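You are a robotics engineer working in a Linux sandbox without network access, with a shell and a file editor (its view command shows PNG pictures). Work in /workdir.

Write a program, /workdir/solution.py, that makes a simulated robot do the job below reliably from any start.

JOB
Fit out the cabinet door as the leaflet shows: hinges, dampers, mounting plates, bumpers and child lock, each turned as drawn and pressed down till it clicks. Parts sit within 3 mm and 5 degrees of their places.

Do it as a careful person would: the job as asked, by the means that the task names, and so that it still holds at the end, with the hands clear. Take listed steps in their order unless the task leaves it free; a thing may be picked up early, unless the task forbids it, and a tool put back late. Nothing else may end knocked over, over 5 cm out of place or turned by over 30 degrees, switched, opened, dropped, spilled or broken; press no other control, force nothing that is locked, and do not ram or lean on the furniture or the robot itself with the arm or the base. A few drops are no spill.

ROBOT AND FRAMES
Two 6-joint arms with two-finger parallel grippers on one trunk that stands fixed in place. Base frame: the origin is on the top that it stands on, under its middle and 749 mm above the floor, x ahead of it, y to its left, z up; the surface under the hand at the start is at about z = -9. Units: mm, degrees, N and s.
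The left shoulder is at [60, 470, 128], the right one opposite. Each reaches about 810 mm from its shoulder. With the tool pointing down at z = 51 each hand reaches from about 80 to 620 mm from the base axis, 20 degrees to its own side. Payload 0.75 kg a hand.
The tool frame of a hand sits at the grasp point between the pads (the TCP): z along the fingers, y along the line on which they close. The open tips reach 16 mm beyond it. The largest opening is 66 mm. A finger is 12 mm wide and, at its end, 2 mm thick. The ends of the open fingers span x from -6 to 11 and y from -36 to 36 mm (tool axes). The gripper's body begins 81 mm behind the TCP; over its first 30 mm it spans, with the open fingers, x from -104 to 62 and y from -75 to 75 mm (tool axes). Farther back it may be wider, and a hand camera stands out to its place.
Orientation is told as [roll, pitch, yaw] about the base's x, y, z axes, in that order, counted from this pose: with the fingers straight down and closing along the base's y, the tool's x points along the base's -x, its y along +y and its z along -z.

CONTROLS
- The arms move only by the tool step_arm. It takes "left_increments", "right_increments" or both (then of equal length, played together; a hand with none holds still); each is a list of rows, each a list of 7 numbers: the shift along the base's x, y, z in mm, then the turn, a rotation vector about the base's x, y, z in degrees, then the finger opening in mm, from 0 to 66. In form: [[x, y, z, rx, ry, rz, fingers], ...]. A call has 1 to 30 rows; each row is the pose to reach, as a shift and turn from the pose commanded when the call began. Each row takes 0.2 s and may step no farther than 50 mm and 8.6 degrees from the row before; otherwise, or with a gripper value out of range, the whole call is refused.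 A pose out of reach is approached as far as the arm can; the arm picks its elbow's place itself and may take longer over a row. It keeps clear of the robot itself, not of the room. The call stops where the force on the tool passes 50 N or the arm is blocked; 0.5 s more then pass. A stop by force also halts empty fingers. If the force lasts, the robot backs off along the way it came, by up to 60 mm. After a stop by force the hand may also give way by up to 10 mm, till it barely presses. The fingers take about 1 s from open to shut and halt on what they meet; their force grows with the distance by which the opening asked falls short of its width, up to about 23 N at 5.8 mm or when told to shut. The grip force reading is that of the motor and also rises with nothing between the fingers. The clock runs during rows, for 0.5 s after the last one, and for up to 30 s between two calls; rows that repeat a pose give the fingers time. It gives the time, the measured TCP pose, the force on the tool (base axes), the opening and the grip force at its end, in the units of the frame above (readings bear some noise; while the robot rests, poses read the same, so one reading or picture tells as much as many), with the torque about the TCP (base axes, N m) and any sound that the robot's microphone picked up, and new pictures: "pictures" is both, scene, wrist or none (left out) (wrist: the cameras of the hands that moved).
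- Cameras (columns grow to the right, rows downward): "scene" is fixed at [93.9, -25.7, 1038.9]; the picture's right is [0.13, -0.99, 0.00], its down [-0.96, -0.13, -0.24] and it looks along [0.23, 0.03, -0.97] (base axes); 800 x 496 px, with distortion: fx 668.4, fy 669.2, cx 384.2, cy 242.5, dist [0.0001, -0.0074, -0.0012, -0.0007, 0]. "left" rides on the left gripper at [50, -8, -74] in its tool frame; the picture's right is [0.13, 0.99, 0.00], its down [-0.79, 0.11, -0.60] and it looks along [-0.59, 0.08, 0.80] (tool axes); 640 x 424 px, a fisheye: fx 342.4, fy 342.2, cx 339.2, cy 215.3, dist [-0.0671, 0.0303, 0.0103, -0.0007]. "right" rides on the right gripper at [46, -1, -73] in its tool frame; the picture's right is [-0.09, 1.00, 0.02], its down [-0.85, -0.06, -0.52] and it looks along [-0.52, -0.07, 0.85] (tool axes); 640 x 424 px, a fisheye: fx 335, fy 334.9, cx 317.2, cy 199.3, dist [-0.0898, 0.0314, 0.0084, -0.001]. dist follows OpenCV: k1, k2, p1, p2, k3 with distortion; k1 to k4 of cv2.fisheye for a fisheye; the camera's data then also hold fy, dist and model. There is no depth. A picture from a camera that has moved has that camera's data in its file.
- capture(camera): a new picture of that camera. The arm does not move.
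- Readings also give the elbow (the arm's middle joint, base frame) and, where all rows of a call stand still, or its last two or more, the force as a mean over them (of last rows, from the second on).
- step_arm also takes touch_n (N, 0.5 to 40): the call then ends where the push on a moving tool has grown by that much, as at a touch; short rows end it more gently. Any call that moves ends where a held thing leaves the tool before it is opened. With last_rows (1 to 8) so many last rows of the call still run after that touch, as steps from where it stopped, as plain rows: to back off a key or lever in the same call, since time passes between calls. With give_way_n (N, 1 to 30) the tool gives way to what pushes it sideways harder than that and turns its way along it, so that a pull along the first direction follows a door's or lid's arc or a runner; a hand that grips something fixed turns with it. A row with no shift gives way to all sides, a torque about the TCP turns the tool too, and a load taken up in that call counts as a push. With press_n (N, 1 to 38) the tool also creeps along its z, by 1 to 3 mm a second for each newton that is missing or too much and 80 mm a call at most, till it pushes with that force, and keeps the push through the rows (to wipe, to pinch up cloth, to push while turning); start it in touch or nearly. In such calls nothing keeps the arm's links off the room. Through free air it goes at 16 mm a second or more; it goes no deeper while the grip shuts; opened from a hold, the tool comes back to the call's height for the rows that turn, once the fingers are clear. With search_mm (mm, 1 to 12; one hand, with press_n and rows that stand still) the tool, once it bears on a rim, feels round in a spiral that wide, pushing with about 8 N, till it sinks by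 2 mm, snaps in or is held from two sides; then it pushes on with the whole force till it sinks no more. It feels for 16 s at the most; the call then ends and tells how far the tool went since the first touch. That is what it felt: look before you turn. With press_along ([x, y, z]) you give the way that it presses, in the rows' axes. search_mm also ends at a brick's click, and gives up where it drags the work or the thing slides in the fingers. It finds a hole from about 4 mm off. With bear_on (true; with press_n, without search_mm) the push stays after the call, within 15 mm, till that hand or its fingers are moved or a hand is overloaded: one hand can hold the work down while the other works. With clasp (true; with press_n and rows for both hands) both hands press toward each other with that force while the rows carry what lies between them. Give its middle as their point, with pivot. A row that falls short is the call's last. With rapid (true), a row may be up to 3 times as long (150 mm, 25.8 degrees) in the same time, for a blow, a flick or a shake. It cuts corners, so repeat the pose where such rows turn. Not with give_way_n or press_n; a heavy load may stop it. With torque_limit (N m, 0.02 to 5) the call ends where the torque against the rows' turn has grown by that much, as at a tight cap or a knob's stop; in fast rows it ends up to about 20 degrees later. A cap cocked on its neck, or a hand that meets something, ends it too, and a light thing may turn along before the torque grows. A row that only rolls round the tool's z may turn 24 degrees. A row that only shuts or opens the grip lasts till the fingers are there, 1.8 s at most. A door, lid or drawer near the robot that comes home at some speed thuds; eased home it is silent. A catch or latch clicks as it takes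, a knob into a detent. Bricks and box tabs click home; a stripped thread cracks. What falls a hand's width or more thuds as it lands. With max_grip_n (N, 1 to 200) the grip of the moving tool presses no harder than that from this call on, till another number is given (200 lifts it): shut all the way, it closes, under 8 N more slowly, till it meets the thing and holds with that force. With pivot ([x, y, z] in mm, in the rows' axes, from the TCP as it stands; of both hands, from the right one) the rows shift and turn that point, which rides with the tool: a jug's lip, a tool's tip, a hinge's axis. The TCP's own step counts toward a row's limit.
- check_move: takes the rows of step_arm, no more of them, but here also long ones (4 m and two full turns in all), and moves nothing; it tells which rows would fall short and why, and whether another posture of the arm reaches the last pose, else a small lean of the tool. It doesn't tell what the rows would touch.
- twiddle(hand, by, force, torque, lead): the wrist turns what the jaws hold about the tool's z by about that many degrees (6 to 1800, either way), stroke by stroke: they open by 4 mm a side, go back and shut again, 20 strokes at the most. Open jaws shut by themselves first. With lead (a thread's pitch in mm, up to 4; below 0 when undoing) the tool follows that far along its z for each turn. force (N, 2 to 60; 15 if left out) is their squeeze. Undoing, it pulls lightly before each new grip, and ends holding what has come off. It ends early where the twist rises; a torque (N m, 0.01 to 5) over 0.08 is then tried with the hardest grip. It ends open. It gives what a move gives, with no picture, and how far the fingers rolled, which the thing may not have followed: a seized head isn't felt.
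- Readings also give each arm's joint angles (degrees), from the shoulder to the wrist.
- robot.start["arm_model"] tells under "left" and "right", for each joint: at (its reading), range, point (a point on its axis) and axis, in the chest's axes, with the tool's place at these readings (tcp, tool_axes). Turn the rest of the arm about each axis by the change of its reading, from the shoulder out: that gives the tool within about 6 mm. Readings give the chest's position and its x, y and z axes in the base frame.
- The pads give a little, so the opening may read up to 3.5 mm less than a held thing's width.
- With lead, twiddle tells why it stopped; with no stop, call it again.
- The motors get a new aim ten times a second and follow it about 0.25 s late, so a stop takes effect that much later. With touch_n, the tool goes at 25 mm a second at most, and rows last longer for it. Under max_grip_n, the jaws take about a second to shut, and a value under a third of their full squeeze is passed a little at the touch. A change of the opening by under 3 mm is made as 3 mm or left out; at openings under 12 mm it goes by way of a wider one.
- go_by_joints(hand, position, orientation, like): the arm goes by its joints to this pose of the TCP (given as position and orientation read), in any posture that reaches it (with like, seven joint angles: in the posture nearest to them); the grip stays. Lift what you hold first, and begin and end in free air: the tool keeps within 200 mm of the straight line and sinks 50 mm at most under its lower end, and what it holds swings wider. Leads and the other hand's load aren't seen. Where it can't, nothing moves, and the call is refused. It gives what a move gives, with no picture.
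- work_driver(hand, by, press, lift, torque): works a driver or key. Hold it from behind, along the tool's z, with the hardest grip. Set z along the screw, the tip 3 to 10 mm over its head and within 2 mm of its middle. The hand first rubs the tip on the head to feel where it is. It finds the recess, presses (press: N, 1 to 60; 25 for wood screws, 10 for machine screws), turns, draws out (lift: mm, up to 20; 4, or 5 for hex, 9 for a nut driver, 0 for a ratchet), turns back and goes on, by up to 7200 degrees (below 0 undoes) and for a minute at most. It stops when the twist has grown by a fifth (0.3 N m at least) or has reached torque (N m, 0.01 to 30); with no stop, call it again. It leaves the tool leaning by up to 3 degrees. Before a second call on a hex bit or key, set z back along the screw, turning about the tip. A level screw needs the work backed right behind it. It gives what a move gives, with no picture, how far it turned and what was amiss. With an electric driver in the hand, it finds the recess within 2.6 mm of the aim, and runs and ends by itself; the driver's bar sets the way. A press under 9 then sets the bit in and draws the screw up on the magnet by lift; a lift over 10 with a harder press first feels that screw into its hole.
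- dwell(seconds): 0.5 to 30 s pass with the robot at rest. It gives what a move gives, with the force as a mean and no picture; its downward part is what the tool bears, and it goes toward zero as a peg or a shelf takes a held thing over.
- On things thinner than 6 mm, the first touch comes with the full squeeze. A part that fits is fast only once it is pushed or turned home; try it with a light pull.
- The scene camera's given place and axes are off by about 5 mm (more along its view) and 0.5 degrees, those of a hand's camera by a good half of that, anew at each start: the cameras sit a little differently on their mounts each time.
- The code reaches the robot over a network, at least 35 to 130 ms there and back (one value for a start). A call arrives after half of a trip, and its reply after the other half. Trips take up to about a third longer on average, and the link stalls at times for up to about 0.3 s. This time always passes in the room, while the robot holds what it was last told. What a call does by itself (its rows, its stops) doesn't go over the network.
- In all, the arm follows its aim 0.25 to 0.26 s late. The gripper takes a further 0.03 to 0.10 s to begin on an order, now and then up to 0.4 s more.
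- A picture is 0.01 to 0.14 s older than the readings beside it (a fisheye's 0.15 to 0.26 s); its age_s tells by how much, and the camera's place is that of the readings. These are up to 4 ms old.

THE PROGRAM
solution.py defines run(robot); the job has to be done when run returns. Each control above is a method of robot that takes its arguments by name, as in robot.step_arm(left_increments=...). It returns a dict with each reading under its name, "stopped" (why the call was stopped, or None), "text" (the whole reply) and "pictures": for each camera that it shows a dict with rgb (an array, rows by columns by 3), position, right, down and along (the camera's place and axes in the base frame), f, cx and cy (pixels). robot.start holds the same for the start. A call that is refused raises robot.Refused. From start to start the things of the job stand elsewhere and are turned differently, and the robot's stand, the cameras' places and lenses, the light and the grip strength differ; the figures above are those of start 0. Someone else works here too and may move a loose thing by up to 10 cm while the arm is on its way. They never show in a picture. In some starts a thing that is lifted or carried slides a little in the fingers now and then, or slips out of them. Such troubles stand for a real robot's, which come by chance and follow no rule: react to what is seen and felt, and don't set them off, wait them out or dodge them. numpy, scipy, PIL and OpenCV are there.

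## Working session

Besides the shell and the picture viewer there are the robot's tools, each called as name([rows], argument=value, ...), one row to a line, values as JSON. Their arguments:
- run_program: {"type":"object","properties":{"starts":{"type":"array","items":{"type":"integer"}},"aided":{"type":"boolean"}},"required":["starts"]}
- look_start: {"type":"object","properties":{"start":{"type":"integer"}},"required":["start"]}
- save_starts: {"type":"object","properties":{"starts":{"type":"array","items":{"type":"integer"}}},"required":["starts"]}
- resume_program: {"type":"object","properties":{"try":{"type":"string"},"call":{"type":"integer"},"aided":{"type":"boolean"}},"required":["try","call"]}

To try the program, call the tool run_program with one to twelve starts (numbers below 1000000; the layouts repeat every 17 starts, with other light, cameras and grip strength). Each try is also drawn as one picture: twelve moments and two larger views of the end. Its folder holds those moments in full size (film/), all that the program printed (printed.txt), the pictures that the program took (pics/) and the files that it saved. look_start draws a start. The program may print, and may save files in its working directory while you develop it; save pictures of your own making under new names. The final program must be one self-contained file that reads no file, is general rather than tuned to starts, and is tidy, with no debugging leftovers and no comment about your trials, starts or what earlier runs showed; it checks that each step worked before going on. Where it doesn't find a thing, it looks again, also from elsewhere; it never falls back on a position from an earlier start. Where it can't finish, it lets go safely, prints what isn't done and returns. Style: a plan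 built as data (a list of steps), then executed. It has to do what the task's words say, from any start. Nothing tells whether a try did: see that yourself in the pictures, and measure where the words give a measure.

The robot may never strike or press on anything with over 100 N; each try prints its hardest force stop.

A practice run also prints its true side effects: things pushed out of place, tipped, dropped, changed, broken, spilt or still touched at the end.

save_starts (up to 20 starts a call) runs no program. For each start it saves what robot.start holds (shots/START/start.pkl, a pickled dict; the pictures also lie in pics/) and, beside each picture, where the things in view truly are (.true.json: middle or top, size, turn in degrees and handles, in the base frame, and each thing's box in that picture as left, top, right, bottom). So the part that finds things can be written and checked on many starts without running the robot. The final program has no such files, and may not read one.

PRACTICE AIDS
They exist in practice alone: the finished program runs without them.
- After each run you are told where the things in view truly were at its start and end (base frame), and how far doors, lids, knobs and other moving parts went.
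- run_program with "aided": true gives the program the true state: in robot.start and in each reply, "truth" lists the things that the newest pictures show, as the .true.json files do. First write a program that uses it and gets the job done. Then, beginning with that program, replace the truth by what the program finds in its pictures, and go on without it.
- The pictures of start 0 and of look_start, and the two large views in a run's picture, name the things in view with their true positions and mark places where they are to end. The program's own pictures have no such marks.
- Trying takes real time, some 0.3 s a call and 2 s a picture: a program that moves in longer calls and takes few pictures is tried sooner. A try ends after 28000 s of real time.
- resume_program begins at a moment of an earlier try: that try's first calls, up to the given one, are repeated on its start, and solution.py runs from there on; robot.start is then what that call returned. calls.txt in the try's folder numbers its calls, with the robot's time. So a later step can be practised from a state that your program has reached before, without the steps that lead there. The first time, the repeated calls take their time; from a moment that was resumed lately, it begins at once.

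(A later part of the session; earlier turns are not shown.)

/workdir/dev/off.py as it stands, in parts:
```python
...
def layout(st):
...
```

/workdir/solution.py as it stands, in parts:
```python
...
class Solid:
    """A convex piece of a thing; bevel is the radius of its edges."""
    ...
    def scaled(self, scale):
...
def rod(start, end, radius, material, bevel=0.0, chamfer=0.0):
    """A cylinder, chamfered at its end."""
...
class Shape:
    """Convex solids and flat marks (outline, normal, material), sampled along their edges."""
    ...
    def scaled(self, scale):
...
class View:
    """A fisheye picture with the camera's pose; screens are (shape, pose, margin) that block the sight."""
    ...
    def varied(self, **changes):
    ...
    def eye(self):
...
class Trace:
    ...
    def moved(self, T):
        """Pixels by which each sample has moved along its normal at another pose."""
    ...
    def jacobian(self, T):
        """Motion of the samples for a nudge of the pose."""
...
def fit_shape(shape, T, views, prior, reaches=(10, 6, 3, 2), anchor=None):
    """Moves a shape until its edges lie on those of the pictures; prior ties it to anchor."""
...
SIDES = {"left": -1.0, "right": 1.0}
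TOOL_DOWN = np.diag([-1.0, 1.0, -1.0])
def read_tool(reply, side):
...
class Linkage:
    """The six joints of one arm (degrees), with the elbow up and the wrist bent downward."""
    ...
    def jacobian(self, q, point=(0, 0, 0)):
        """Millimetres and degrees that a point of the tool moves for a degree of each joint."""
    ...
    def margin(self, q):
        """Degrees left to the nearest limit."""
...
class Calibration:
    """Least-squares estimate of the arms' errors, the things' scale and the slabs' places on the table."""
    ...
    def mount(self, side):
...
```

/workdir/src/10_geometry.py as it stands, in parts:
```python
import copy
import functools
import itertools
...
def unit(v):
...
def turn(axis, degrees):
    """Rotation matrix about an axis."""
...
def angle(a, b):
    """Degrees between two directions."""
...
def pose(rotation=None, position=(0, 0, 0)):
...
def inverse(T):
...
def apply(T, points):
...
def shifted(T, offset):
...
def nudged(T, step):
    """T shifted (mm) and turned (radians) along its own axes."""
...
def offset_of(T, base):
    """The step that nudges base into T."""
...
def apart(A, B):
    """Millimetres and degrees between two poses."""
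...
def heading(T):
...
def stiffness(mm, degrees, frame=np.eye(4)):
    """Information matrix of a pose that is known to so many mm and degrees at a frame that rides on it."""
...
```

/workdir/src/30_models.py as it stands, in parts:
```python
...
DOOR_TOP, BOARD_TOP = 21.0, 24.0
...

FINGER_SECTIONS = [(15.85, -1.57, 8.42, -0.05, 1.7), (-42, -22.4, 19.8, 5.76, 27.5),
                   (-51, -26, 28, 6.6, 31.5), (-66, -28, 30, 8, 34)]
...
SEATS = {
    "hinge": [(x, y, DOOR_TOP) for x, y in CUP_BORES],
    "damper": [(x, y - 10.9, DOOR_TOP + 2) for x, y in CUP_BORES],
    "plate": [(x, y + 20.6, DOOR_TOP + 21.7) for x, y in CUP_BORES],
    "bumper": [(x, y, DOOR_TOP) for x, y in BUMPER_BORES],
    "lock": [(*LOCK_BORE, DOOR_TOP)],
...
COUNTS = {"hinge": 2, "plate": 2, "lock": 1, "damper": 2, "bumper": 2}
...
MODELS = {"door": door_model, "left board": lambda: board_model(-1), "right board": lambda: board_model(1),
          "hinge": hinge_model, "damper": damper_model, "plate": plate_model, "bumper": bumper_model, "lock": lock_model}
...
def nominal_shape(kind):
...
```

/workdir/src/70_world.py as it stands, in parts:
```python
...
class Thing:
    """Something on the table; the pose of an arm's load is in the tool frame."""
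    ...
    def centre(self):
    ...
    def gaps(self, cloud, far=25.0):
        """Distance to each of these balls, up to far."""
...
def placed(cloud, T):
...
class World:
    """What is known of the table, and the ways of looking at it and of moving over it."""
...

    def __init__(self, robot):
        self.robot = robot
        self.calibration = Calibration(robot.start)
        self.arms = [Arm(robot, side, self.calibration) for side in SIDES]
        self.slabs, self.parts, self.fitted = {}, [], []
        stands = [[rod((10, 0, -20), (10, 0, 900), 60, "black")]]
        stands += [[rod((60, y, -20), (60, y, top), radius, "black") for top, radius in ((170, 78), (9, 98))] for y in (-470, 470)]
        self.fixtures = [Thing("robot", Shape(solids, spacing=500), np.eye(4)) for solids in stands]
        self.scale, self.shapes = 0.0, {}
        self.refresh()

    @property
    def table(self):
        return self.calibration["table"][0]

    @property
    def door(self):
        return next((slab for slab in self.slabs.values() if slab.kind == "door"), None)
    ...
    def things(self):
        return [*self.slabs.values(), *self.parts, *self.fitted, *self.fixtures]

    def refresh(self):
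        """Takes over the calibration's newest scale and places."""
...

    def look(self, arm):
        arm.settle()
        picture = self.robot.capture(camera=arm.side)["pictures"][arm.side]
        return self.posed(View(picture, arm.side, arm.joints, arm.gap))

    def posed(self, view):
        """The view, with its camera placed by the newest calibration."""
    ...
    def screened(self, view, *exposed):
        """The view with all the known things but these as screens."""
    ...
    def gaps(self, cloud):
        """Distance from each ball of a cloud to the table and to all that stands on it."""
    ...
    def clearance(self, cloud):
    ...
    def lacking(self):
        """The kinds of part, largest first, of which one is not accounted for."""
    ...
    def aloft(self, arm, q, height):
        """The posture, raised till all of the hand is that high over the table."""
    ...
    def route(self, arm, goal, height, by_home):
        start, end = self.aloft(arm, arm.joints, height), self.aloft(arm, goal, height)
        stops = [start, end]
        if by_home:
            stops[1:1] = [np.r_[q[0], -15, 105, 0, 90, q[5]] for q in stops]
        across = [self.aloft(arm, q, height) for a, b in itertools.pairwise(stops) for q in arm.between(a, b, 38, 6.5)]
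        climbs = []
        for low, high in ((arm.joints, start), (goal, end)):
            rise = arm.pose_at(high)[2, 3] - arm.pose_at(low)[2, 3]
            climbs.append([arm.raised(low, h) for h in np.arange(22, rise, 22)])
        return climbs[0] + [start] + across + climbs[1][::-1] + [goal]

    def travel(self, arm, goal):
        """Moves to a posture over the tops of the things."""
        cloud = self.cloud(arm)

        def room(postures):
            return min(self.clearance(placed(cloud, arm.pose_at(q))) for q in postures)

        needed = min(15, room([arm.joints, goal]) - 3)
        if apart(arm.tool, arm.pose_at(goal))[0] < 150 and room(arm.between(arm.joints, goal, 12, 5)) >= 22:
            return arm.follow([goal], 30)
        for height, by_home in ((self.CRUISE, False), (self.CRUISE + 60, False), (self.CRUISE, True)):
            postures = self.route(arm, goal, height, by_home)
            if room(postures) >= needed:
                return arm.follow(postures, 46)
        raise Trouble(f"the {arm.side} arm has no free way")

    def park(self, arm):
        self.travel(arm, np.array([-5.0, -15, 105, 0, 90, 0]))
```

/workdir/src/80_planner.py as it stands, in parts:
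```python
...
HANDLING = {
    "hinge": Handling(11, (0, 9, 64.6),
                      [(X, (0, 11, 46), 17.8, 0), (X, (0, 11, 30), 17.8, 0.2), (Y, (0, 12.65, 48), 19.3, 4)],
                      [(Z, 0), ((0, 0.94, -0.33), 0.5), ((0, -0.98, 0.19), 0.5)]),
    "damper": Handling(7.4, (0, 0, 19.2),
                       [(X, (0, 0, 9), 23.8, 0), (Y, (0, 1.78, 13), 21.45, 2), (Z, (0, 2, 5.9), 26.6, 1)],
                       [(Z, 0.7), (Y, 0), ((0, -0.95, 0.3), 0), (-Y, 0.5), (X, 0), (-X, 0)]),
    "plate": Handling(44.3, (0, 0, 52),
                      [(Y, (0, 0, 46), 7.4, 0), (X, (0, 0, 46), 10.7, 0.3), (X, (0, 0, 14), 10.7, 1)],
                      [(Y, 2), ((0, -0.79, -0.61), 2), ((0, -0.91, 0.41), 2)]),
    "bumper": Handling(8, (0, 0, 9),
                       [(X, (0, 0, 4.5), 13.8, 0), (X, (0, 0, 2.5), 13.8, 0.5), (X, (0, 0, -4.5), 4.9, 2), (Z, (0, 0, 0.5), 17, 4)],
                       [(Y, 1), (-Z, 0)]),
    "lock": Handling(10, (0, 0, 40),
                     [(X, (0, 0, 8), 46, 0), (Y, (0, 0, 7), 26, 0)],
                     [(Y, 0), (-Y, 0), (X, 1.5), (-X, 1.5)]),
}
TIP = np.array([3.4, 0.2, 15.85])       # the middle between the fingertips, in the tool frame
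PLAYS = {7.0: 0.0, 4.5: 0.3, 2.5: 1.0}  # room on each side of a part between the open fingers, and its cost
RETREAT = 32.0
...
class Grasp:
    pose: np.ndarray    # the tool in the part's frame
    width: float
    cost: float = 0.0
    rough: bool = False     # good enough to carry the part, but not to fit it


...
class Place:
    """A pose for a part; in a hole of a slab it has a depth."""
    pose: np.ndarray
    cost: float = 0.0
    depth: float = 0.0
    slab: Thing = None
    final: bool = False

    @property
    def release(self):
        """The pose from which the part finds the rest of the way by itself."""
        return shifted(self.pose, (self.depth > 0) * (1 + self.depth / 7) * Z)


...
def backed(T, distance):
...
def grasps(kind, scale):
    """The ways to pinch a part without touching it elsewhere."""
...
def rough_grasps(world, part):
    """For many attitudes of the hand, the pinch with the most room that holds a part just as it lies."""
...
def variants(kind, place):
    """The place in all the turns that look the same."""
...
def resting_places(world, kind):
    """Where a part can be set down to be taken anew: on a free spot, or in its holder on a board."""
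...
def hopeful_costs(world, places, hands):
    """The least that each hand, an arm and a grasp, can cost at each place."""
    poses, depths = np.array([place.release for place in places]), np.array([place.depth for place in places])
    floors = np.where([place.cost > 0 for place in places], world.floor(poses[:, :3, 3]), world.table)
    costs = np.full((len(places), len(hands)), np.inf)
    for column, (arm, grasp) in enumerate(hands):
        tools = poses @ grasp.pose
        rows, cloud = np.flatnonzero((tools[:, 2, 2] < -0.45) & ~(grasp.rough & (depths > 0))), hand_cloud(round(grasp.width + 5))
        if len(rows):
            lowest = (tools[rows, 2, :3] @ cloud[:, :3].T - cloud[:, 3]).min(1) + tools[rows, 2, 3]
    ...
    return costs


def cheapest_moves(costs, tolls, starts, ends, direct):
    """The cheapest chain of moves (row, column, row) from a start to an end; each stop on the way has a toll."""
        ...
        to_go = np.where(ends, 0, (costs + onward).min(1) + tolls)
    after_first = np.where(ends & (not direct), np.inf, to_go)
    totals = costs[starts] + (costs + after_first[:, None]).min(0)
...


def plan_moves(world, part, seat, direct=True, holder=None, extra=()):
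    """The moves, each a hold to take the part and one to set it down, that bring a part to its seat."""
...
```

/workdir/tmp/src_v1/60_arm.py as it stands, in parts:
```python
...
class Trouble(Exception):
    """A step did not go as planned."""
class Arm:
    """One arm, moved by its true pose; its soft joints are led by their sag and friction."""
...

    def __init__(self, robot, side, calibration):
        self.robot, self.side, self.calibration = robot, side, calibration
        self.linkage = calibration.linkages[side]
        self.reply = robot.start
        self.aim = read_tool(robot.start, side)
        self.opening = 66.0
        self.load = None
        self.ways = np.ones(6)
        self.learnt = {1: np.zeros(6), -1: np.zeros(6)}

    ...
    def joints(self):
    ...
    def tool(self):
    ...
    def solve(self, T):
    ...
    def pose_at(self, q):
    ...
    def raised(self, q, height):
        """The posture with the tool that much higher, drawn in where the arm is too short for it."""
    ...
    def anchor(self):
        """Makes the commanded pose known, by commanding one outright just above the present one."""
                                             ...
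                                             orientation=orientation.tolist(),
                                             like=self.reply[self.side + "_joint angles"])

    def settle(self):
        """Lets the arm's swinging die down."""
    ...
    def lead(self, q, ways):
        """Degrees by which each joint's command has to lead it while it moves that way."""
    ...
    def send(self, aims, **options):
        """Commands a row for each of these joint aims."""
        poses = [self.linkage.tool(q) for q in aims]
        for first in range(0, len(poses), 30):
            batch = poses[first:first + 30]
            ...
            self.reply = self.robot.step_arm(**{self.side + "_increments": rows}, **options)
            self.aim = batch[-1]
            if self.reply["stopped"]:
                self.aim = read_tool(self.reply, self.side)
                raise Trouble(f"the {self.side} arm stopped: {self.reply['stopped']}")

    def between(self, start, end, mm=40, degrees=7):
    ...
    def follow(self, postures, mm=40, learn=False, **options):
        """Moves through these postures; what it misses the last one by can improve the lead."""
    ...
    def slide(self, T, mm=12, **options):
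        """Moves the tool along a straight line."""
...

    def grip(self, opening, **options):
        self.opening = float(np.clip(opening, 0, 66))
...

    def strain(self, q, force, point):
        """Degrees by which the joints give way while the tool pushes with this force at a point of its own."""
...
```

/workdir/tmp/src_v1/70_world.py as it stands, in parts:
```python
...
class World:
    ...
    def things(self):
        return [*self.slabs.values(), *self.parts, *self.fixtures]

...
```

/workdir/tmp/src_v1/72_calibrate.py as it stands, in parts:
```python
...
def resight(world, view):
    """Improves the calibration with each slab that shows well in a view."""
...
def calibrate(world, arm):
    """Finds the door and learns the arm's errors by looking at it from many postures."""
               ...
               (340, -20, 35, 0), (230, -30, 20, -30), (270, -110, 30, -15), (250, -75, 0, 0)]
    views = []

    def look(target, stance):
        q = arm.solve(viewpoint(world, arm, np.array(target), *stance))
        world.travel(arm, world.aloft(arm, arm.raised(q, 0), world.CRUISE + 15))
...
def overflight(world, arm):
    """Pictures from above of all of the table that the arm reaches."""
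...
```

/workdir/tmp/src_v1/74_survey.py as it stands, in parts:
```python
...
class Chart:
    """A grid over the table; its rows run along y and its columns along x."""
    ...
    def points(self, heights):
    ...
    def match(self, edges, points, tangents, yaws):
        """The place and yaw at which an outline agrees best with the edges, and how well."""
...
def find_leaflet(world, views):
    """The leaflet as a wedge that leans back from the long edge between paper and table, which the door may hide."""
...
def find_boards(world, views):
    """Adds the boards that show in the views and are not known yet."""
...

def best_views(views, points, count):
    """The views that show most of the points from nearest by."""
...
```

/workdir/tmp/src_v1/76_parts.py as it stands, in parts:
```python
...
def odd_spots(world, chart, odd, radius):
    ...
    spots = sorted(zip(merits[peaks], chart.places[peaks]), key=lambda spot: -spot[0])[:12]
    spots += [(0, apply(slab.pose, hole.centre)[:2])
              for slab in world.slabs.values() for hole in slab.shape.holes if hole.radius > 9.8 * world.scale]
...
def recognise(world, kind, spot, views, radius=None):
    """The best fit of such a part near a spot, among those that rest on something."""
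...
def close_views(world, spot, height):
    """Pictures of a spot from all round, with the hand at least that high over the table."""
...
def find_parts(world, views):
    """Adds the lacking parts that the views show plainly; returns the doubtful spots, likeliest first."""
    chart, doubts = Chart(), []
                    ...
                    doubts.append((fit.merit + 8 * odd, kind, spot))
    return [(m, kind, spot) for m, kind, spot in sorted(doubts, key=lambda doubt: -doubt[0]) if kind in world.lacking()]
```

```bash
cd /workdir && export OMP_NUM_THREADS=1 OPENBLAS_NUM_THREADS=1 && python3 - <<'E'
def edit(p, *pairs):
    s=open(p).read()
    for a,b in pairs:
        assert a in s, (p,a)
        s=s.replace(a,b,1)
    open(p,'w').write(s)
open('/workdir/dev/ed.py','w').write('''def edit(p, *pairs):
    p='/workdir/src/'+p if '/' not in p else p
    s=open(p).read()
    for a,b in pairs:
        assert a in s, (p,a)
        s=s.replace(a,b,1)
    open(p,'w').write(s)
def between(p, a, b, new):
    p='/workdir/src/'+p if '/' not in p else p
    s=open(p).read(); i=s.index(a); j=s.index(b,i) if b else len(s)
    open(p,'w').write(s[:i]+new+s[j:])
''')
import sys; sys.path.insert(0,'/workdir/dev')
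from ed import *
edit('80_planner.py',
 ('(-Y, 0.5), (X, 0), (-X, 0)]','(-Y, 0.5), (X, 0), (-X, 0), (-Z, 0)]'),
 ('((0, -0.91, 0.41), 2)]','((0, -0.91, 0.41), 2), (Z, 5)]'),
 ('[(Y, 1), (-Z, 0)]','[(Y, 1), (-Z, 0), (Z, 20)]'),
 ('(X, 1.5), (-X, 1.5)]','(X, 1.5), (-X, 1.5), (Z, 5)]'),
 ('tools[:, 2, 2] < -0.45','tools[:, 2, 2] < -0.57'),
 ('def cheapest_moves(costs, tolls, starts, ends, direct):','def cheapest_moves(costs, tolls, starts, ends):'))
between('80_planner.py','    after_first = np.where','def plan_moves','''    row = (costs[:starts] + onward).min(1).argmin()
    moves = []
    while not ends[row] and (costs[row] + onward).min() < np.inf:
        column = (costs[row] + onward).argmin()
        moves.append((row, column, row := (costs[:, column] + to_go).argmin()))
    return moves


''')
between('80_planner.py','def plan_moves',None,'''def plan_moves(world, part, seat, extra=(), holder=None):
    """The moves, each a hold to take the part and one to set it down, that bring a part to its seat."""
    hands = [(arm, grasp) for arm in world.arms for grasp in (*grasps(part.kind, world.scale), *extra)]
    starts = variants(part.kind, Place(part.pose))
    places = starts + variants(part.kind, seat) + resting_places(world, part.kind)
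    if holder:
        hands.append((holder, replace(holder.grasp, pose=inverse(part.pose))))
    costs, holds = hopeful_costs(world, places, hands), {}
    if holder:
        costs[:len(starts)] = np.inf
        costs[0, -1], holds[0, len(hands) - 1] = 0, None
    tolls = np.array([3 + place.cost if place.cost else np.inf for place in places])
    ends = np.array([place.final for place in places])
    while moves := cheapest_moves(costs, tolls, len(starts), ends):
        unrated = {(row, column) for start, column, end in moves for row in (start, end)} - set(holds)
        if not unrated:
            break
        for row, column in unrated:
            holds[row, column] = rate(world, *hands[column], places[row])
            costs[row, column] = holds[row, column].cost
    return [(holds[start, column], holds[end, column]) for start, column, end in moves]


def plan_pick(world, part, seat):
    """The hold to take a part with, on its way to a seat."""
    with world.without(part):
        moves = plan_moves(world, part, seat)
        if not moves or moves[0][0].cost > 4:
            moves = plan_moves(world, part, seat, rough_grasps(world, part))
    if not moves:
        raise Trouble(f"there is no way to bring the {part.kind} to its seat")
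    say("plan", describe(moves))  #D
    return moves[0][0]


def plan_release(world, arm, seat):
    """The hold to set an arm's load down with, in its seat or on the way there."""
    moves = plan_moves(world, arm.load, seat, holder=arm)
    if not moves:
        raise Trouble(f"there is no place for the {arm.load.kind}")
    say("release", describe(moves))  #D
    return moves[0][1]


def plan_press(world, part, seat):
    """The hold that sets the edge of the shut fingertips level on the top of a part."""
    top, holds = apply(seat.pose, np.multiply(HANDLING[part.kind].top, world.scale)), []
    with world.without(part):
        for arm, lean, swing, spin in itertools.product(world.arms, (0, 10, 20, 30, 38), range(-90, 91, 30), (-90, 90)):
            x, y, _ = top - arm.linkage.shoulder
            rotation = turn(Z, np.degrees(np.arctan2(y, x)) + swing) @ turn(Y, -lean) @ turn(Z, spin) @ TOOL_DOWN
            edge = TIP - 1.7 * np.sign(rotation[2, 1].round(3)) * Y
            T = pose(rotation, top - rotation @ edge)
            if arm.linkage.margin(arm.solve(T)) > 0:
                holds.append(rate(world, arm, Grasp(inverse(seat.pose) @ T, 0, lean / 15), replace(seat, depth=0)))
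    best = min(holds, key=lambda hold: hold.cost, default=None)
    if best is None or best.cost == np.inf:
        raise Trouble(f"the {part.kind} is out of reach")
    return best


''')
edit('10_geometry.py',('import copy\n','import contextlib\nimport copy\n'))
edit('60_arm.py',
 ('''        self.load = None
''','''        self.load, self.grasp = None, None
        self.anchored, self.clicks = False, 0
'''),
 ('''                                             like=self.reply[self.side + "_joint angles"])
''','''                                             like=self.reply[self.side + "_joint angles"])
        self.anchored = True
'''),
 ('''        poses = [self.linkage.tool(q) for q in aims]
        for first''','''        poses = [self.linkage.tool(np.clip(q, self.linkage.LOW - 6, self.linkage.HIGH + 6)) for q in aims]
        for first'''),
 ('''            self.aim = batch[-1]
            if self.reply["stopped"]:
                self.aim = read_tool(self.reply, self.side)
''','''            self.aim = batch[-1]
            self.clicks += any(line.startswith("heard") and "snap" in line for line in self.reply["text"].splitlines())
            if self.reply["stopped"]:
                self.aim, self.anchored = read_tool(self.reply, self.side), False
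'''),
 ('''    def grip(self''','''    def creep(self, tools):
        """Moves through poses a few millimetres apart, getting more exact with each."""
        for T in tools:
            self.follow([self.solve(T)], 10, learn=True)

    def push(self, T, force=0.0, point=TIP):
        """Comes down to a pose, where a point of the tool is to push down with that force."""
        q = self.solve(T)
        rate = self.solve(shifted(T, -Z)) - q
        self.ways = np.where(abs(rate) > 0.02, np.sign(rate), self.ways)
        strain = np.degrees(-force * self.linkage.jacobian(q, point)[2]) / self.GAINS
        self.send(self.between(self.linkage.joints(self.aim), q + self.lead(q, self.ways) + strain, 3))

    def grip(self'''))
between('60_arm.py','    def strain',None,'\n')
edit('80_planner.py',('TIP = np.array([3.4, 0.2, 15.85])       # the middle between the fingertips, in the tool frame\n',''))
edit('30_models.py',('FINGER_SECTIONS = [','TIP = np.array([3.4, 0.2, 15.85])       # the middle between the fingertips, in the tool frame\nFINGER_SECTIONS = ['))
edit('70_world.py',
 ('''    pose: np.ndarray

    @property''','''    pose: np.ndarray
    clicked: bool = False

    @property'''),
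 ('self.slabs, self.parts, self.fitted = {}, [], []','self.slabs, self.parts, self.searched = {}, [], []\n        self.working = None'),
 ('*self.parts, *self.fitted, *self.fixtures]','*self.parts, *self.fixtures]'),
 ('''    def look(self, arm):
        arm.settle()
        picture = self.robot.capture(camera=arm.side)["pictures"][arm.side]
        return self.posed(View(picture, arm.side, arm.joints, arm.gap))
''','''    def shift(self, slab, T):
        """Gives a slab a new pose, together with the parts on it."""
        for part in self.parts:
            if (abs(apply(inverse(slab.pose), part.centre)) < slab.shape.half)[:2].all():
                part.pose = T @ inverse(slab.pose) @ part.pose
        slab.pose = T

    @contextlib.contextmanager
    def without(self, part):
        self.parts.remove(part)
        try:
            yield
        finally:
            self.parts.append(part)

    def look(self, arm):
        arm.settle()
        picture = self.robot.capture(camera=arm.side)["pictures"][arm.side]
        view = self.posed(View(picture, arm.side, arm.joints, arm.gap))
        if arm.load:
            view.screens.append((arm.load.shape, view.tool @ arm.load.pose, 1.0))
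        return view
'''))
between('70_world.py','        climbs = []\n',None,'''        climbs = []
        for low, high in ((arm.joints, start), (goal, end)):
            rise = arm.pose_at(high)[2, 3] - arm.pose_at(low)[2, 3]
            climbs.append([arm.raised(low, h) for h in np.arange(22, rise, 22)])
        return climbs[0] + [start], across, climbs[1][::-1] + [goal]

    def travel(self, arm, goal):
        """Moves to a posture over the tops of the things, once the other arm is out of the way."""
        if self.working not in (None, arm):
            self.park(self.working)
        self.working, cloud = arm, self.cloud(arm)

        def room(postures):
            return min(self.clearance(placed(cloud, arm.pose_at(q))) for q in postures)

        if apart(arm.tool, arm.pose_at(goal))[0] < 150 and room(arm.between(arm.joints, goal, 12, 5)) >= 22:
            return arm.follow([goal], 30)
        for height, by_home in ((self.CRUISE, False), (self.CRUISE + 60, False), (self.CRUISE, True)):
            up, across, down = self.route(arm, goal, height, by_home)
            if room(across) >= min(12, room([up[-1], across[-1]]) - 3) and room(down) > -2:
                return arm.follow(up + across + down, 46)
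        raise Trouble(f"the {arm.side} arm has no free way")

    def park(self, arm):
        self.travel(arm, np.array([-5.0, -15, 105, 0, 90, 0]))
        self.working = None


''')
edit('74_survey.py',('def best_views(','''def watch(world, slab, views):
    """A slab's fit in these views; if it is no longer where it was, it is sought nearby and its place is corrected."""
    shape, level = slab.shape, stiffness((5, 5, 0.02), (0.01, 0.01, 2))
    views = [world.screened(view, slab) for view in best_views(views, apply(slab.pose, shape.cloud[::9, :3]), 6)]
    still = fit_shape(shape, slab.pose, views, level, (4, 3, 2))
    if still.support - still.merit < 8:
        return still
    fits = [fit_shape(shape, slab.pose, views, level, (14, 8, 4, 2))]
    if fits[0].score < 0.62:
        chart = Chart(slab.centre[:2] - shape.radius - 120, slab.centre[:2] + shape.radius + 120)
        top = (DOOR_TOP if slab.kind == "door" else BOARD_TOP) * world.scale
        rim = abs(shape.points[:, 2] - top) < 0.1
        edges = chart.edges(views, world.table + top, lambda image: image)
        for other in set(world.slabs.values()) - {slab}:
            edges[chart.over(other, 3)] = 0
        _, T = chart.match(edges, shape.points[rim], shape.tangents[rim], heading(slab.pose) + np.arange(-30, 31, 1.5))
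        fits.append(fit_shape(shape, shifted(T, world.table * Z), views, level, (10, 6, 3, 2)))
    best = max(fits, key=lambda fit: fit.merit)
    note(slab.kind[0] + " %.2f/%d" % (still.score, still.merit))  #D
    if best.score > 0.55 and best.merit > max(1.2 * still.merit, 0) + 8:
        say("MOVED", slab.kind, offset_of(best.pose, slab.pose), "%.2f/%d" % (best.score, best.merit))  #D
        world.shift(slab, best.pose)
        return best
    return still


def best_views('''))
open('/workdir/src/76_parts.py','a').write('''def examine(world, spot, kinds, former=None):
    """Looks closely at a spot and records the part that is there, in place of the one that was thought to be."""
    views = close_views(world, spot, 110 if {"hinge", "plate"} & set(world.lacking()) else 55)
    for slab in world.slabs.values():
        watch(world, slab, views)
    if former:
        world.parts.remove(former)
    fits = {kind: recognise(world, kind, spot, views, 14) for kind in kinds}
    kind, fit = max(fits.items(), key=lambda item: item[1].merit)
    say("examine", spot.round(), kind, len(views), "%.2f/%d" % (fit.score, fit.merit), "up", fit.pose[2, :3], *(["off", degs(offset_of(fit.pose, former.pose))] if former else []))  #D
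    keep("examine", views, world, kind=kind, pose=fit.pose, spot=spot)  #D
    if fit.merit < 6:
        world.searched.append(spot)
        return None
    world.parts.append(Thing(kind, world.shapes[kind], fit.pose, bool(former and former.clicked)))
    return world.parts[-1]


def seek_parts(world, views):
    """Finds the lacking parts in views from above, with a closer look at the likeliest spots."""
    def visits(spot, spots):
        return sum(np.linalg.norm((spot - other)[:2]) < 14 for other in spots)

    doubts, visited = find_parts(world, views), []
    for _, kind, spot in sorted(doubts, key=lambda doubt: 10 * visits(doubt[2], world.searched) - doubt[0]):
        if kind in world.lacking() and len(visited) < 10 and not visits(spot, visited + [part.centre for part in world.parts]):
            visited.append(spot)
            examine(world, spot, world.lacking())
    say("lacking", world.lacking())  #D


def survey(world):
    """Looks over the whole table for what has been moved or lost."""
    views = [view for arm in world.arms for view in overflight(world, arm)]
    keep("survey", views, world)  #D
    for slab in world.slabs.values():
        watch(world, slab, views)
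    seek_parts(world, views)


''')
edit('76_parts.py',('''    return [(m, kind, spot) for m, kind, spot in sorted(doubts, key=lambda doubt: -doubt[0]) if kind in world.lacking()]''','    return doubts'),
 ('returns the doubtful spots, likeliest first."""','returns the doubtful spots with their promise."""'),
 ('spots += [(0, apply','spots += [(0.5, apply'))
edit('72_calibrate.py',('''    views = []
    for radius, bearings''','''    views = []
    if arm.load is None:
        arm.opening = 66.0
    for radius, bearings'''))
E
cat > src/84_handling.py <<'E'
# ---------------------------------------------------------------- taking, setting down and pressing parts

def check_slabs(world, arm):
    """Takes a picture; returns it with the slabs' fits, unless one of them has been moved."""
    view, before = world.look(arm), {slab: slab.pose for slab in world.slabs.values()}
    fits = {slab: watch(world, slab, [view]) for slab in before}
    for slab, T in before.items():
        if slab.pose is not T:
            raise Trouble(f"the {slab.kind} has been moved")
    return view, fits


def approach(world, arm, T):
    """Brings the tool to a pose among the things, checking from above and from there that they are as they were."""
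    goal = arm.solve(T)
    above = world.aloft(arm, goal, world.CRUISE)
    if arm.pose_at(above)[2, 3] > T[2, 3] + 15:
        world.travel(arm, above)
        check_slabs(world, arm)
    world.travel(arm, goal)
    return check_slabs(world, arm)


def check_grip(arm):
    if not arm.grasp.width * (0.5 if arm.grasp.rough else 0.9) - 2.5 < arm.gap or arm.gap < 1.5:
        kind, arm.load = arm.load.kind, None
        raise Trouble(f"the {kind} is not in the {arm.side} hand")


def check_load(arm, view):
    """Finds how the load sits between the fingers, across the line of sight."""
    check_grip(arm)
    load, sight = arm.load, unit(TIP - apply(inverse(view.tool), view.eye))
    across = unit(np.cross(Y, sight))
    pinch = inverse(load.pose) @ pose(np.c_[across, np.cross(sight, across), sight], TIP)
    prior = stiffness((3, 1, 0.1), 8, pinch) if arm.grasp.rough else stiffness((3, 0.5, 0.1), (0.7, 5, 1), pinch)
    fits = [fit_shape(load.shape, view.tool @ load.pose @ pinch @ pose(turn(Y, degrees), mm * X) @ inverse(pinch),
                      [view.varied(screens=view.screens[:1])], prior, (8, 5, 3, 2))
            for degrees in (0, -10, 10) for mm in (0, -3.5, 3.5)]
    fit = max(fits, key=lambda fit: fit.score + 0.03 * (fit is fits[0]))
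    say("load", "%.2f/%d" % (fit.score, fit.merit), "#%d" % [f is fit for f in fits].index(True), degs(offset_of(inverse(view.tool) @ fit.pose @ pinch, load.pose @ pinch)), "gap", arm.gap)  #D
    keep("load", [view], None, kind=load.kind, pose=fit.pose, before=view.tool @ load.pose)  #D
    if fit.score > 0.4:
        load.pose = inverse(view.tool) @ fit.pose
    else:
        arm.grasp = replace(arm.grasp, rough=True)


def withdraw(arm, opening):
    arm.grip(opening)
    arm.slide(backed(arm.tool, RETREAT), 8)


def pick(world, part, hold):
    """Takes a part and lifts it clear."""
    arm, grasp = hold.arm, replace(hold.grasp, pose=inverse(part.pose) @ hold.place.pose @ hold.grasp.pose)
    arm.opening = hold.opening
    view, _ = approach(world, arm, backed(part.pose @ grasp.pose, RETREAT))
    upright = pose(part.pose[:3, :3].T, part.shape.centre)
    fit = fit_shape(part.shape, part.pose, [world.screened(view, part)], stiffness((0.5, 0.5, 0.05), (0.3, 0.3, 1), upright), (5, 3, 2))
    say("pick", "%.2f/%d" % (fit.score, fit.merit), degs(offset_of(fit.pose @ upright, part.pose @ upright)))  #D
    keep("pick", [view], world, kind=part.kind, pose=fit.pose)  #D
    if fit.merit < -4:
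        raise Trouble(f"the {part.kind} has been moved")
    if fit.merit > 3:
        part.pose = fit.pose
    arm.creep(backed(part.pose @ grasp.pose, distance) for distance in (26, 21, 16, 11, 7, 3.5, 0))
    say("  at", degs(offset_of(arm.tool @ pose(None, TIP), part.pose @ grasp.pose @ pose(None, TIP))), arm.force)  #D
    arm.grip(0)
    say("  shut", degs(offset_of(arm.tool @ pose(None, TIP), part.pose @ grasp.pose @ pose(None, TIP))), arm.force, "gap %.1f/%.1f" % (arm.gap, grasp.width))  #D
    if arm.gap < max(1.5, grasp.width / 2 - 2.5):
        withdraw(arm, hold.opening)
        world.searched.append(part.centre)
        raise Trouble(f"the fingers missed the {part.kind}")
    miss = offset_of(arm.tool, part.pose @ grasp.pose) * [1, 0, 1, 0, 1, 0]
    arm.load = Thing(part.kind, part.shape, inverse(nudged(grasp.pose, miss)))
    arm.grasp = replace(grasp, width=arm.gap + 1, rough=grasp.rough or not -4 < arm.gap - grasp.width < 2)
    world.parts.remove(part)
    arm.slide(shifted(arm.tool, 35 * Z), 5)


def hover(world, hold):
    """Brings the load over its place; returns the place's pose as the hand's camera sees it."""
    arm, place = hold.arm, hold.place
    before = arm.load.pose
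    view, fits = approach(world, arm, shifted(place.pose, (place.depth + 18) * Z) @ inverse(before))
    check_load(arm, view)
    if np.greater(apart(before, arm.load.pose), (5, 6)).any() or arm.grasp.rough and place.depth:
        raise Trouble(f"the {arm.load.kind} has slid in the fingers")
    if place.slab is None:
        return place.pose
    if fits[place.slab].score < 0.45:
        world.stale = True
        raise Trouble(f"the {place.slab.kind} is not where it was")
    say("  seat", degs(offset_of(fits[place.slab].pose @ inverse(place.slab.pose) @ place.pose, place.pose)))  #D
    return fits[place.slab].pose @ inverse(place.slab.pose) @ place.pose


def load_offset(arm, goal):
    return (arm.tool @ arm.load.pose - goal)[:3, 3]


def over(arm, goal, height):
    """The tool's pose with the load that high over a goal."""
    return shifted(goal, height * Z) @ inverse(arm.load.pose)


def touch_down(arm, goal, heights):
    """Lowers the load through these heights over a goal till something bears it; returns the height that it has then."""
    for height in heights:
        arm.push(over(arm, goal, height))
        if load_offset(arm, goal)[2] > height + 2.8:
            break
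    return load_offset(arm, goal)[2]


def gauge(world, arm, mouth, depth):
    """Touches the load down beside its hole, which tells how far along the line of sight it sits."""
    beside = shifted(mouth, 3.5 * mouth[:3, 0])
    arm.creep(over(arm, beside, height) for height in (14, 10, 7, 4))
    height = touch_down(arm, beside, np.arange(1.5, -10, -2))
    sight = unit(mouth[:3, 3] - depth * Z - apply(arm.tool, world.calibration.mount(arm.side)[:3, 3]))
    say("  gauge", load_offset(arm, beside), "sight %.2f" % sight[2], arm.force)  #D
    arm.load.pose = shifted(arm.load.pose, -height * (sight / min(sight[2], -0.5) * [1, 1, 0] + Z) @ arm.tool[:3, :3])
    arm.slide(shifted(arm.tool, 10 * Z))
    if abs(height) > 7:
        raise Trouble(f"the {arm.load.kind} does not meet the rim of its hole")


def drive(arm, goal, depth):
    """Pushes the load, which has entered its hole, as far as it goes gently; returns whether that is far enough."""
    force, clicks, height = 2, arm.clicks, load_offset(arm, goal)[2]
    while force < 11 and arm.clicks == clicks and height > 0.5:
        arm.push(over(arm, goal, max(height - depth / 5, 0)), force, arm.load.pose[:3, 3])
        before, height = height, load_offset(arm, goal)[2]
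        force += 4 * (before - height < 1)
        note("%d:%.1f" % (force, height))  #D
        if height < 2.2:
            break
    return arm.clicks > clicks or -2.5 < height < 0.55 * depth


def insert(world, arm, goal, depth):
    """Taps the load down wherever its hole is likeliest to be, until it goes in."""
    mouth = shifted(goal, depth * Z)
    gauge(world, arm, mouth, depth)
    offsets = np.array([(x, y, 0) for x in np.arange(-4, 4.1, 0.25) for y in np.arange(-4, 4.1, 0.25)])
    odds = (1 + (offsets ** 2).sum(1) / 2) ** -2.5

    def catch(offset):
        return 0.9 * np.exp(-(np.linalg.norm((offsets - offset)[:, :2], axis=1) / 0.85) ** 4)

    for _ in range(12):
        offset = max(offsets, key=lambda offset: odds @ catch(offset))
        aim = shifted(mouth, offset)
        arm.creep(over(arm, aim, height) for height in (7.5, 5, 3, 1.2))
        height = touch_down(arm, aim, (-1.5, -4.5))
        odds *= 1 - catch(load_offset(arm, mouth))
        say("  tap", offset[:2], load_offset(arm, mouth), degs(offset_of(arm.tool @ arm.load.pose, mouth))[3:], arm.force)  #D
        if height < -1.2 and drive(arm, shifted(goal, load_offset(arm, goal) * [1, 1, 0]), depth):
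            return
        arm.slide(shifted(arm.tool, (10 - load_offset(arm, mouth)[2]) * Z), 6)
        check_grip(arm)
    raise Trouble(f"the {arm.load.kind} does not go in")


def set_down(world, hold):
    """Puts the load in its place and lets go of it."""
    arm, depth, goal = hold.arm, hold.place.depth, hover(world, hold)
    clicks = arm.clicks
    if depth:
        insert(world, arm, goal, depth)
    else:
        arm.creep(over(arm, goal, height) for height in (13, 9, 5))
        touch_down(arm, goal, np.arange(2, -12, -2))
    say("  down", load_offset(arm, goal), arm.force, "clicks", arm.clicks - clicks)  #D
    arm.push(arm.tool)
    world.parts.append(Thing(arm.load.kind, arm.load.shape, arm.tool @ arm.load.pose, arm.clicks > clicks))
    arm.load = None
    withdraw(arm, hold.opening)
    world.parts[-1].clicked = arm.clicks > clicks


def press(world, part, hold):
    """Presses a part down with the shut fingertips, ever harder, till it clicks."""
    arm, seat = hold.arm, hold.place
    arm.opening = 0.0
    approach(world, arm, shifted(seat.pose, 25 * Z) @ hold.grasp.pose)
    T, clicks = shifted(seat.pose, max(part.pose[2, 3] - seat.pose[2, 3], 0) * Z) @ hold.grasp.pose, arm.clicks
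    arm.creep(shifted(T, height * Z) for height in (15, 11, 7, 4, 1.5))
    for force in range(2, 39, 4):
        arm.push(T, force)
        note("%d:%.1f" % (force, arm.tool[2, 3] - (seat.pose @ hold.grasp.pose)[2, 3]))  #D
        if arm.clicks > clicks or apart(arm.tool, T)[0] > seat.pose[2, 3] - part.pose[2, 3] + 8:
            break
    say("press", arm.side, "tilt %d" % angle(T[:3, 2], -Z), (arm.tool - T)[:3, 3], arm.force, "clicks", arm.clicks - clicks)  #D
    arm.push(T)
    arm.slide(shifted(T, 25 * Z), 8)
    part.clicked = arm.clicks > clicks
    if not part.clicked:
        raise Trouble(f"the {part.kind} does not click")


E
cat > src/90_job.py <<'E'
# ---------------------------------------------------------------- the job

def seat_of(world, kind, index):
    T = world.door.pose @ pose(None, np.multiply(SEATS[kind][index], world.scale))
    return Place(T, 0, HANDLING[kind].depth * world.scale, world.door, True)


def sits(part, seat, height):
    """Whether a part stands in a seat, turned as it should be and at most that much too high."""
    offset = (part.pose - seat.pose)[:3, 3]
    degrees = angle(part.pose[:3, 2], Z) if part.kind == "bumper" else apart(part.pose, seat.pose)[1]
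    return np.linalg.norm(offset[:2]) < 2.5 and -2.5 < offset[2] < height and degrees < 9


def choose_part(world, kind, index):
    """The part for a seat, such that the ways of all parts of its kind are short."""
    seats = [seat_of(world, kind, i).pose[:3, 3] for i in range(COUNTS[kind])]
    parts = [part for part in world.parts if part.kind == kind]

    def effort(order):
        ways = [np.linalg.norm(part.pose[:3, 3] - seat) for part, seat in zip(order, seats) if part]
        return sum(way ** 2 - 1e6 * (way < 8) for way in ways)

    return min(itertools.permutations(parts + [None] * (len(seats) - len(parts))), key=effort)[index]


def obstacle(world, part, seat):
    """A loose part that lies too near a seat, if any."""
    cloud = placed(part.shape.cloud, seat.pose)
    return next((other for other in world.parts if other is not part and not other.clicked and other.gaps(cloud).min() < 6), None)


def get_bearings(world):
    """Calibrates both arms on the door, and finds the leaflet and the boards."""
    world.forget()
    for arm in world.arms[::-1]:
        world.park(arm)
    slanted = [view for arm in world.arms for view in calibrate(world, arm)]
    world.fixtures.append(find_leaflet(world, list(map(world.posed, slanted))))
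    views = [view for arm in world.arms[::-1] for view in overflight(world, arm)]
    find_boards(world, views)
    for view in views:
        resight(world, world.posed(view))
    views = list(map(world.posed, views))
    say("bearings", "scale %.3f" % world.scale, world.door.centre.round(), len(world.slabs), len(world.calibration.sightings))  #D
    keep("survey", views, world)  #D
    seek_parts(world, views)


def fit_part(world, kind, index):
    """Does whatever is next to get a part into this seat; returns whether it is there and has clicked."""
    if holder := next((arm for arm in world.arms if arm.load), None):
        check_load(holder, world.look(holder))
        seat = seat_of(world, holder.load.kind, index if holder.load.kind == kind else 0)
        return set_down(world, plan_release(world, holder, seat))
    if not (part := choose_part(world, kind, index)):
        return survey(world)
    if not (part := examine(world, part.centre, [kind], part)):
        raise Trouble(f"the {kind} is not where it was")
    seat = seat_of(world, kind, index)
    if part.clicked and sits(part, seat, 2):
        return True
    part.clicked = False
    if sits(part, seat, 0.7 * seat.depth):
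        return press(world, part, plan_press(world, part, seat))
    if other := obstacle(world, part, seat):
        if other := examine(world, other.centre, [other.kind], other):
            hold = plan_pick(world, other, seat_of(world, other.kind, 0))
            pick(world, other, hold)
            hold.arm.grasp.rough = True
        return False
    return pick(world, part, plan_pick(world, part, seat))


def recover(world):
    for arm in world.arms:
        if not arm.anchored:
            arm.follow([arm.raised(arm.joints, height) for height in (15, 30, 45)], 10)
            arm.anchor()
    if world.stale:
        world.stale = False
        survey(world)


PLAN = [(kind, index) for kind, seats in SEATS.items() for index in range(len(seats))]


def run(robot):
    robot = spy(robot)  #D
    world = World(robot)
    for arm in world.arms:
        arm.anchor()
    if not restore(world):  #D
      get_bearings(world)
    store(world)  #D
    for kind, index in PLAN:
        say("=====", kind, index)  #D
        for _ in range(20):
            try:
                recover(world)
                if fit_part(world, kind, index):
                    break
            except (Trouble, robot.Refused) as trouble:
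                say("TROUBLE", trouble)
        else:
            print("not done:", kind, index)
    for arm in world.arms:
        world.park(arm)
E
python3 - <<'E'
import sys; sys.path.insert(0,'/workdir/dev')
from ed import *
between('70_world.py','    def __init__(self, robot):','    @property\n    def table','''    def __init__(self, robot):
        self.robot, self.working, self.stale = robot, None, False
        self.arms = [Arm(robot, side) for side in SIDES]
        self.forget()

    def forget(self):
        self.calibration = Calibration(self.robot.start)
        for arm in self.arms:
            arm.calibration = self.calibration
        self.slabs, self.parts, self.searched = {}, [], []
        stands = [[rod((10, 0, -20), (10, 0, 900), 60, "black")]]
        stands += [[rod((60, y, -20), (60, y, top), radius, "black") for top, radius in ((170, 78), (9, 98))] for y in (-470, 470)]
        self.fixtures = [Thing("robot", Shape(solids, spacing=500), np.eye(4)) for solids in stands]
        self.scale, self.shapes = 0.0, {}
        self.refresh()

''')
edit('60_arm.py',('''    def __init__(self, robot, side, calibration):
        self.robot, self.side, self.calibration = robot, side, calibration
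        self.linkage = calibration.linkages[side]
''','''    def __init__(self, robot, side):
        self.robot, self.side, self.calibration = robot, side, None
        self.linkage = Linkage(side)
'''))
E
cat > exp/debug.py <<'E'


import pickle, time, os
np.set_printoptions(precision=1, suppress=True, linewidth=200)
DBG = dict(n=0, notes=[], k=0, robot=None, world=None)
class Spy:
    def __init__(s, robot):
        s.r = robot; s.start = s.last = robot.start; s.Refused = robot.Refused; s.n = 0; s.truth = []
    def __getattr__(s, k):
        def f(**kw):
            r = getattr(s.r, k)(**kw); s.n += 1
            if 't' in r: s.last = r
            if r.get('truth'): s.truth = r['truth']
            for l in r['text'].splitlines():
                if l.startswith('heard'): note('<' + l + '>')
            return r
        return f
def spy(robot):
    DBG['robot'] = Spy(robot); return DBG['robot']
def note(s): DBG['notes'].append(s)
def say(*a):
    r = DBG['robot']
    print('%4d %4d' % (r.last['t'], r.n) if r else '', *a, '{' + ' '.join(DBG['notes']) + '}' if DBG['notes'] else '', flush=True); DBG['notes'].clear()
def degs(o): return np.r_[o[:3], np.degrees(o[3:])]
def show(h):
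    T = h.place.pose @ h.grasp.pose
    return '%s t%d%s o%.0f c%.1f' % ('SEAT' if h.place.final else 'HOLDER' if h.place.depth else '(%d,%d)up%s' % (*h.place.pose[:2, 3], ''.join('%+d' % round(x) for x in h.place.pose[2, :3])), angle(T[:3, 2], -Z), '^' if T[2, 0] > .1 else 'v' if T[2, 0] < -.1 else '', (h.opening - h.grasp.width) / 2, h.cost)
def describe(M):
    return ' | '.join('%s%.0f %s > %s' % (b.arm.side[0].upper() + '~' * b.grasp.rough, b.grasp.width, '' if a is None else show(a) if i == 0 else show(a).split(' ', 1)[1], show(b)) for i, (a, b) in enumerate(M))
def pack(v):
    return dict(png=cv2.imencode('.jpg', v.rgb, [cv2.IMWRITE_JPEG_QUALITY, 97, cv2.IMWRITE_JPEG_SAMPLING_FACTOR, 0x111111])[1], f=v.focal[0], fy=v.focal[1], cx=v.middle[0], cy=v.middle[1], dist=v.distortion[3::-1], side=v.side, joints=v.joints, gap=v.gap)
def world_state(w):
    c = w.calibration
    return dict(v={k: getattr(c, k) for k in ('blocks', 'values', 'expected', 'spreads', 'mounts')}, scale=w.scale, slabs={n: (t.kind, t.pose) for n, t in w.slabs.items()}, parts=[(p.kind, p.pose, p.clicked) for p in w.parts],
                leaf=[(t.shape.solids[0].points, t.pose) for t in w.fixtures if t.kind == 'leaflet'], loads=[a.load and (a.load.kind, a.load.pose, vars(a.grasp)) for a in w.arms])
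def world_restore(w, S):
    vars(w.calibration).update(copy.deepcopy(S['v'])); w.scale = S['scale']; w.shapes = {k: nominal_shape(k).scaled(w.scale) for k in MODELS}
    w.slabs = {n: Thing(k, w.shapes[k], T) for n, (k, T) in S['slabs'].items()}; w.parts = [Thing(k, w.shapes[k], T, c) for k, T, c in S['parts']]
    w.fixtures += [Thing('leaflet', Shape([Solid(P, 'white')], spacing=500), T) for P, T in S['leaf']]
    for a, l in zip(w.arms, S['loads']):
        if l: a.load = Thing(l[0], w.shapes[l[0]], l[1]); a.grasp = Grasp(**l[2]); a.opening = 0.
def keep(tag, views, world, **kw):
    r = DBG['robot']
    if not r: return
    DBG['world'] = world = world or DBG['world']
    start = {**r.start, 'pictures': {k: {**p, 'rgb': None} for k, p in r.start['pictures'].items()}}
    pickle.dump(dict(views=[pack(v) for v in views], world=world_state(world), truth=r.truth, start=start, **kw), open('k%04d_%s.pkl' % (r.n, tag), 'wb'))
def start_key(start): return '/workdir/tmp/world_%d_%d_%d.pkl' % (start['left_position'][0] * 10, start['right_position'][2] * 10, start['pictures']['left']['f'] * 10)
def restore(w):
    DBG['world'] = w
    if not os.path.exists('/workdir/tmp/USE_CACHE') or not os.path.exists(start_key(w.robot.start)): return False
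    world_restore(w, pickle.load(open(start_key(w.robot.start), 'rb')))
    for a in w.arms[::-1]: w.park(a)
    return True
def store(w):
    try: pickle.dump(world_state(w), open(start_key(w.robot.start), 'wb'))
    except OSError: pickle.dump(world_state(w), open(os.path.basename(start_key(w.robot.start)), 'wb'))
E
cat > build.sh <<'E'
#!/bin/bash
# build.sh        -> final (lines ending in #D stripped);  build.sh dev -> with debug lines
cd /workdir
if [ -n "$1" ]; then cat src/*.py exp/debug.py > solution.py; else cat src/*.py | grep -v '#D$' > solution.py; fi
python3 -c "exec(open('/workdir/solution.py').read())" && wc -l solution.py
E
./build.sh dev; df -h /workdir | tail -1; du -sh runs
```

```text
2137 solution.py
/dev/vda        252G  3.3G   78G   4% /
1.6G	runs
```

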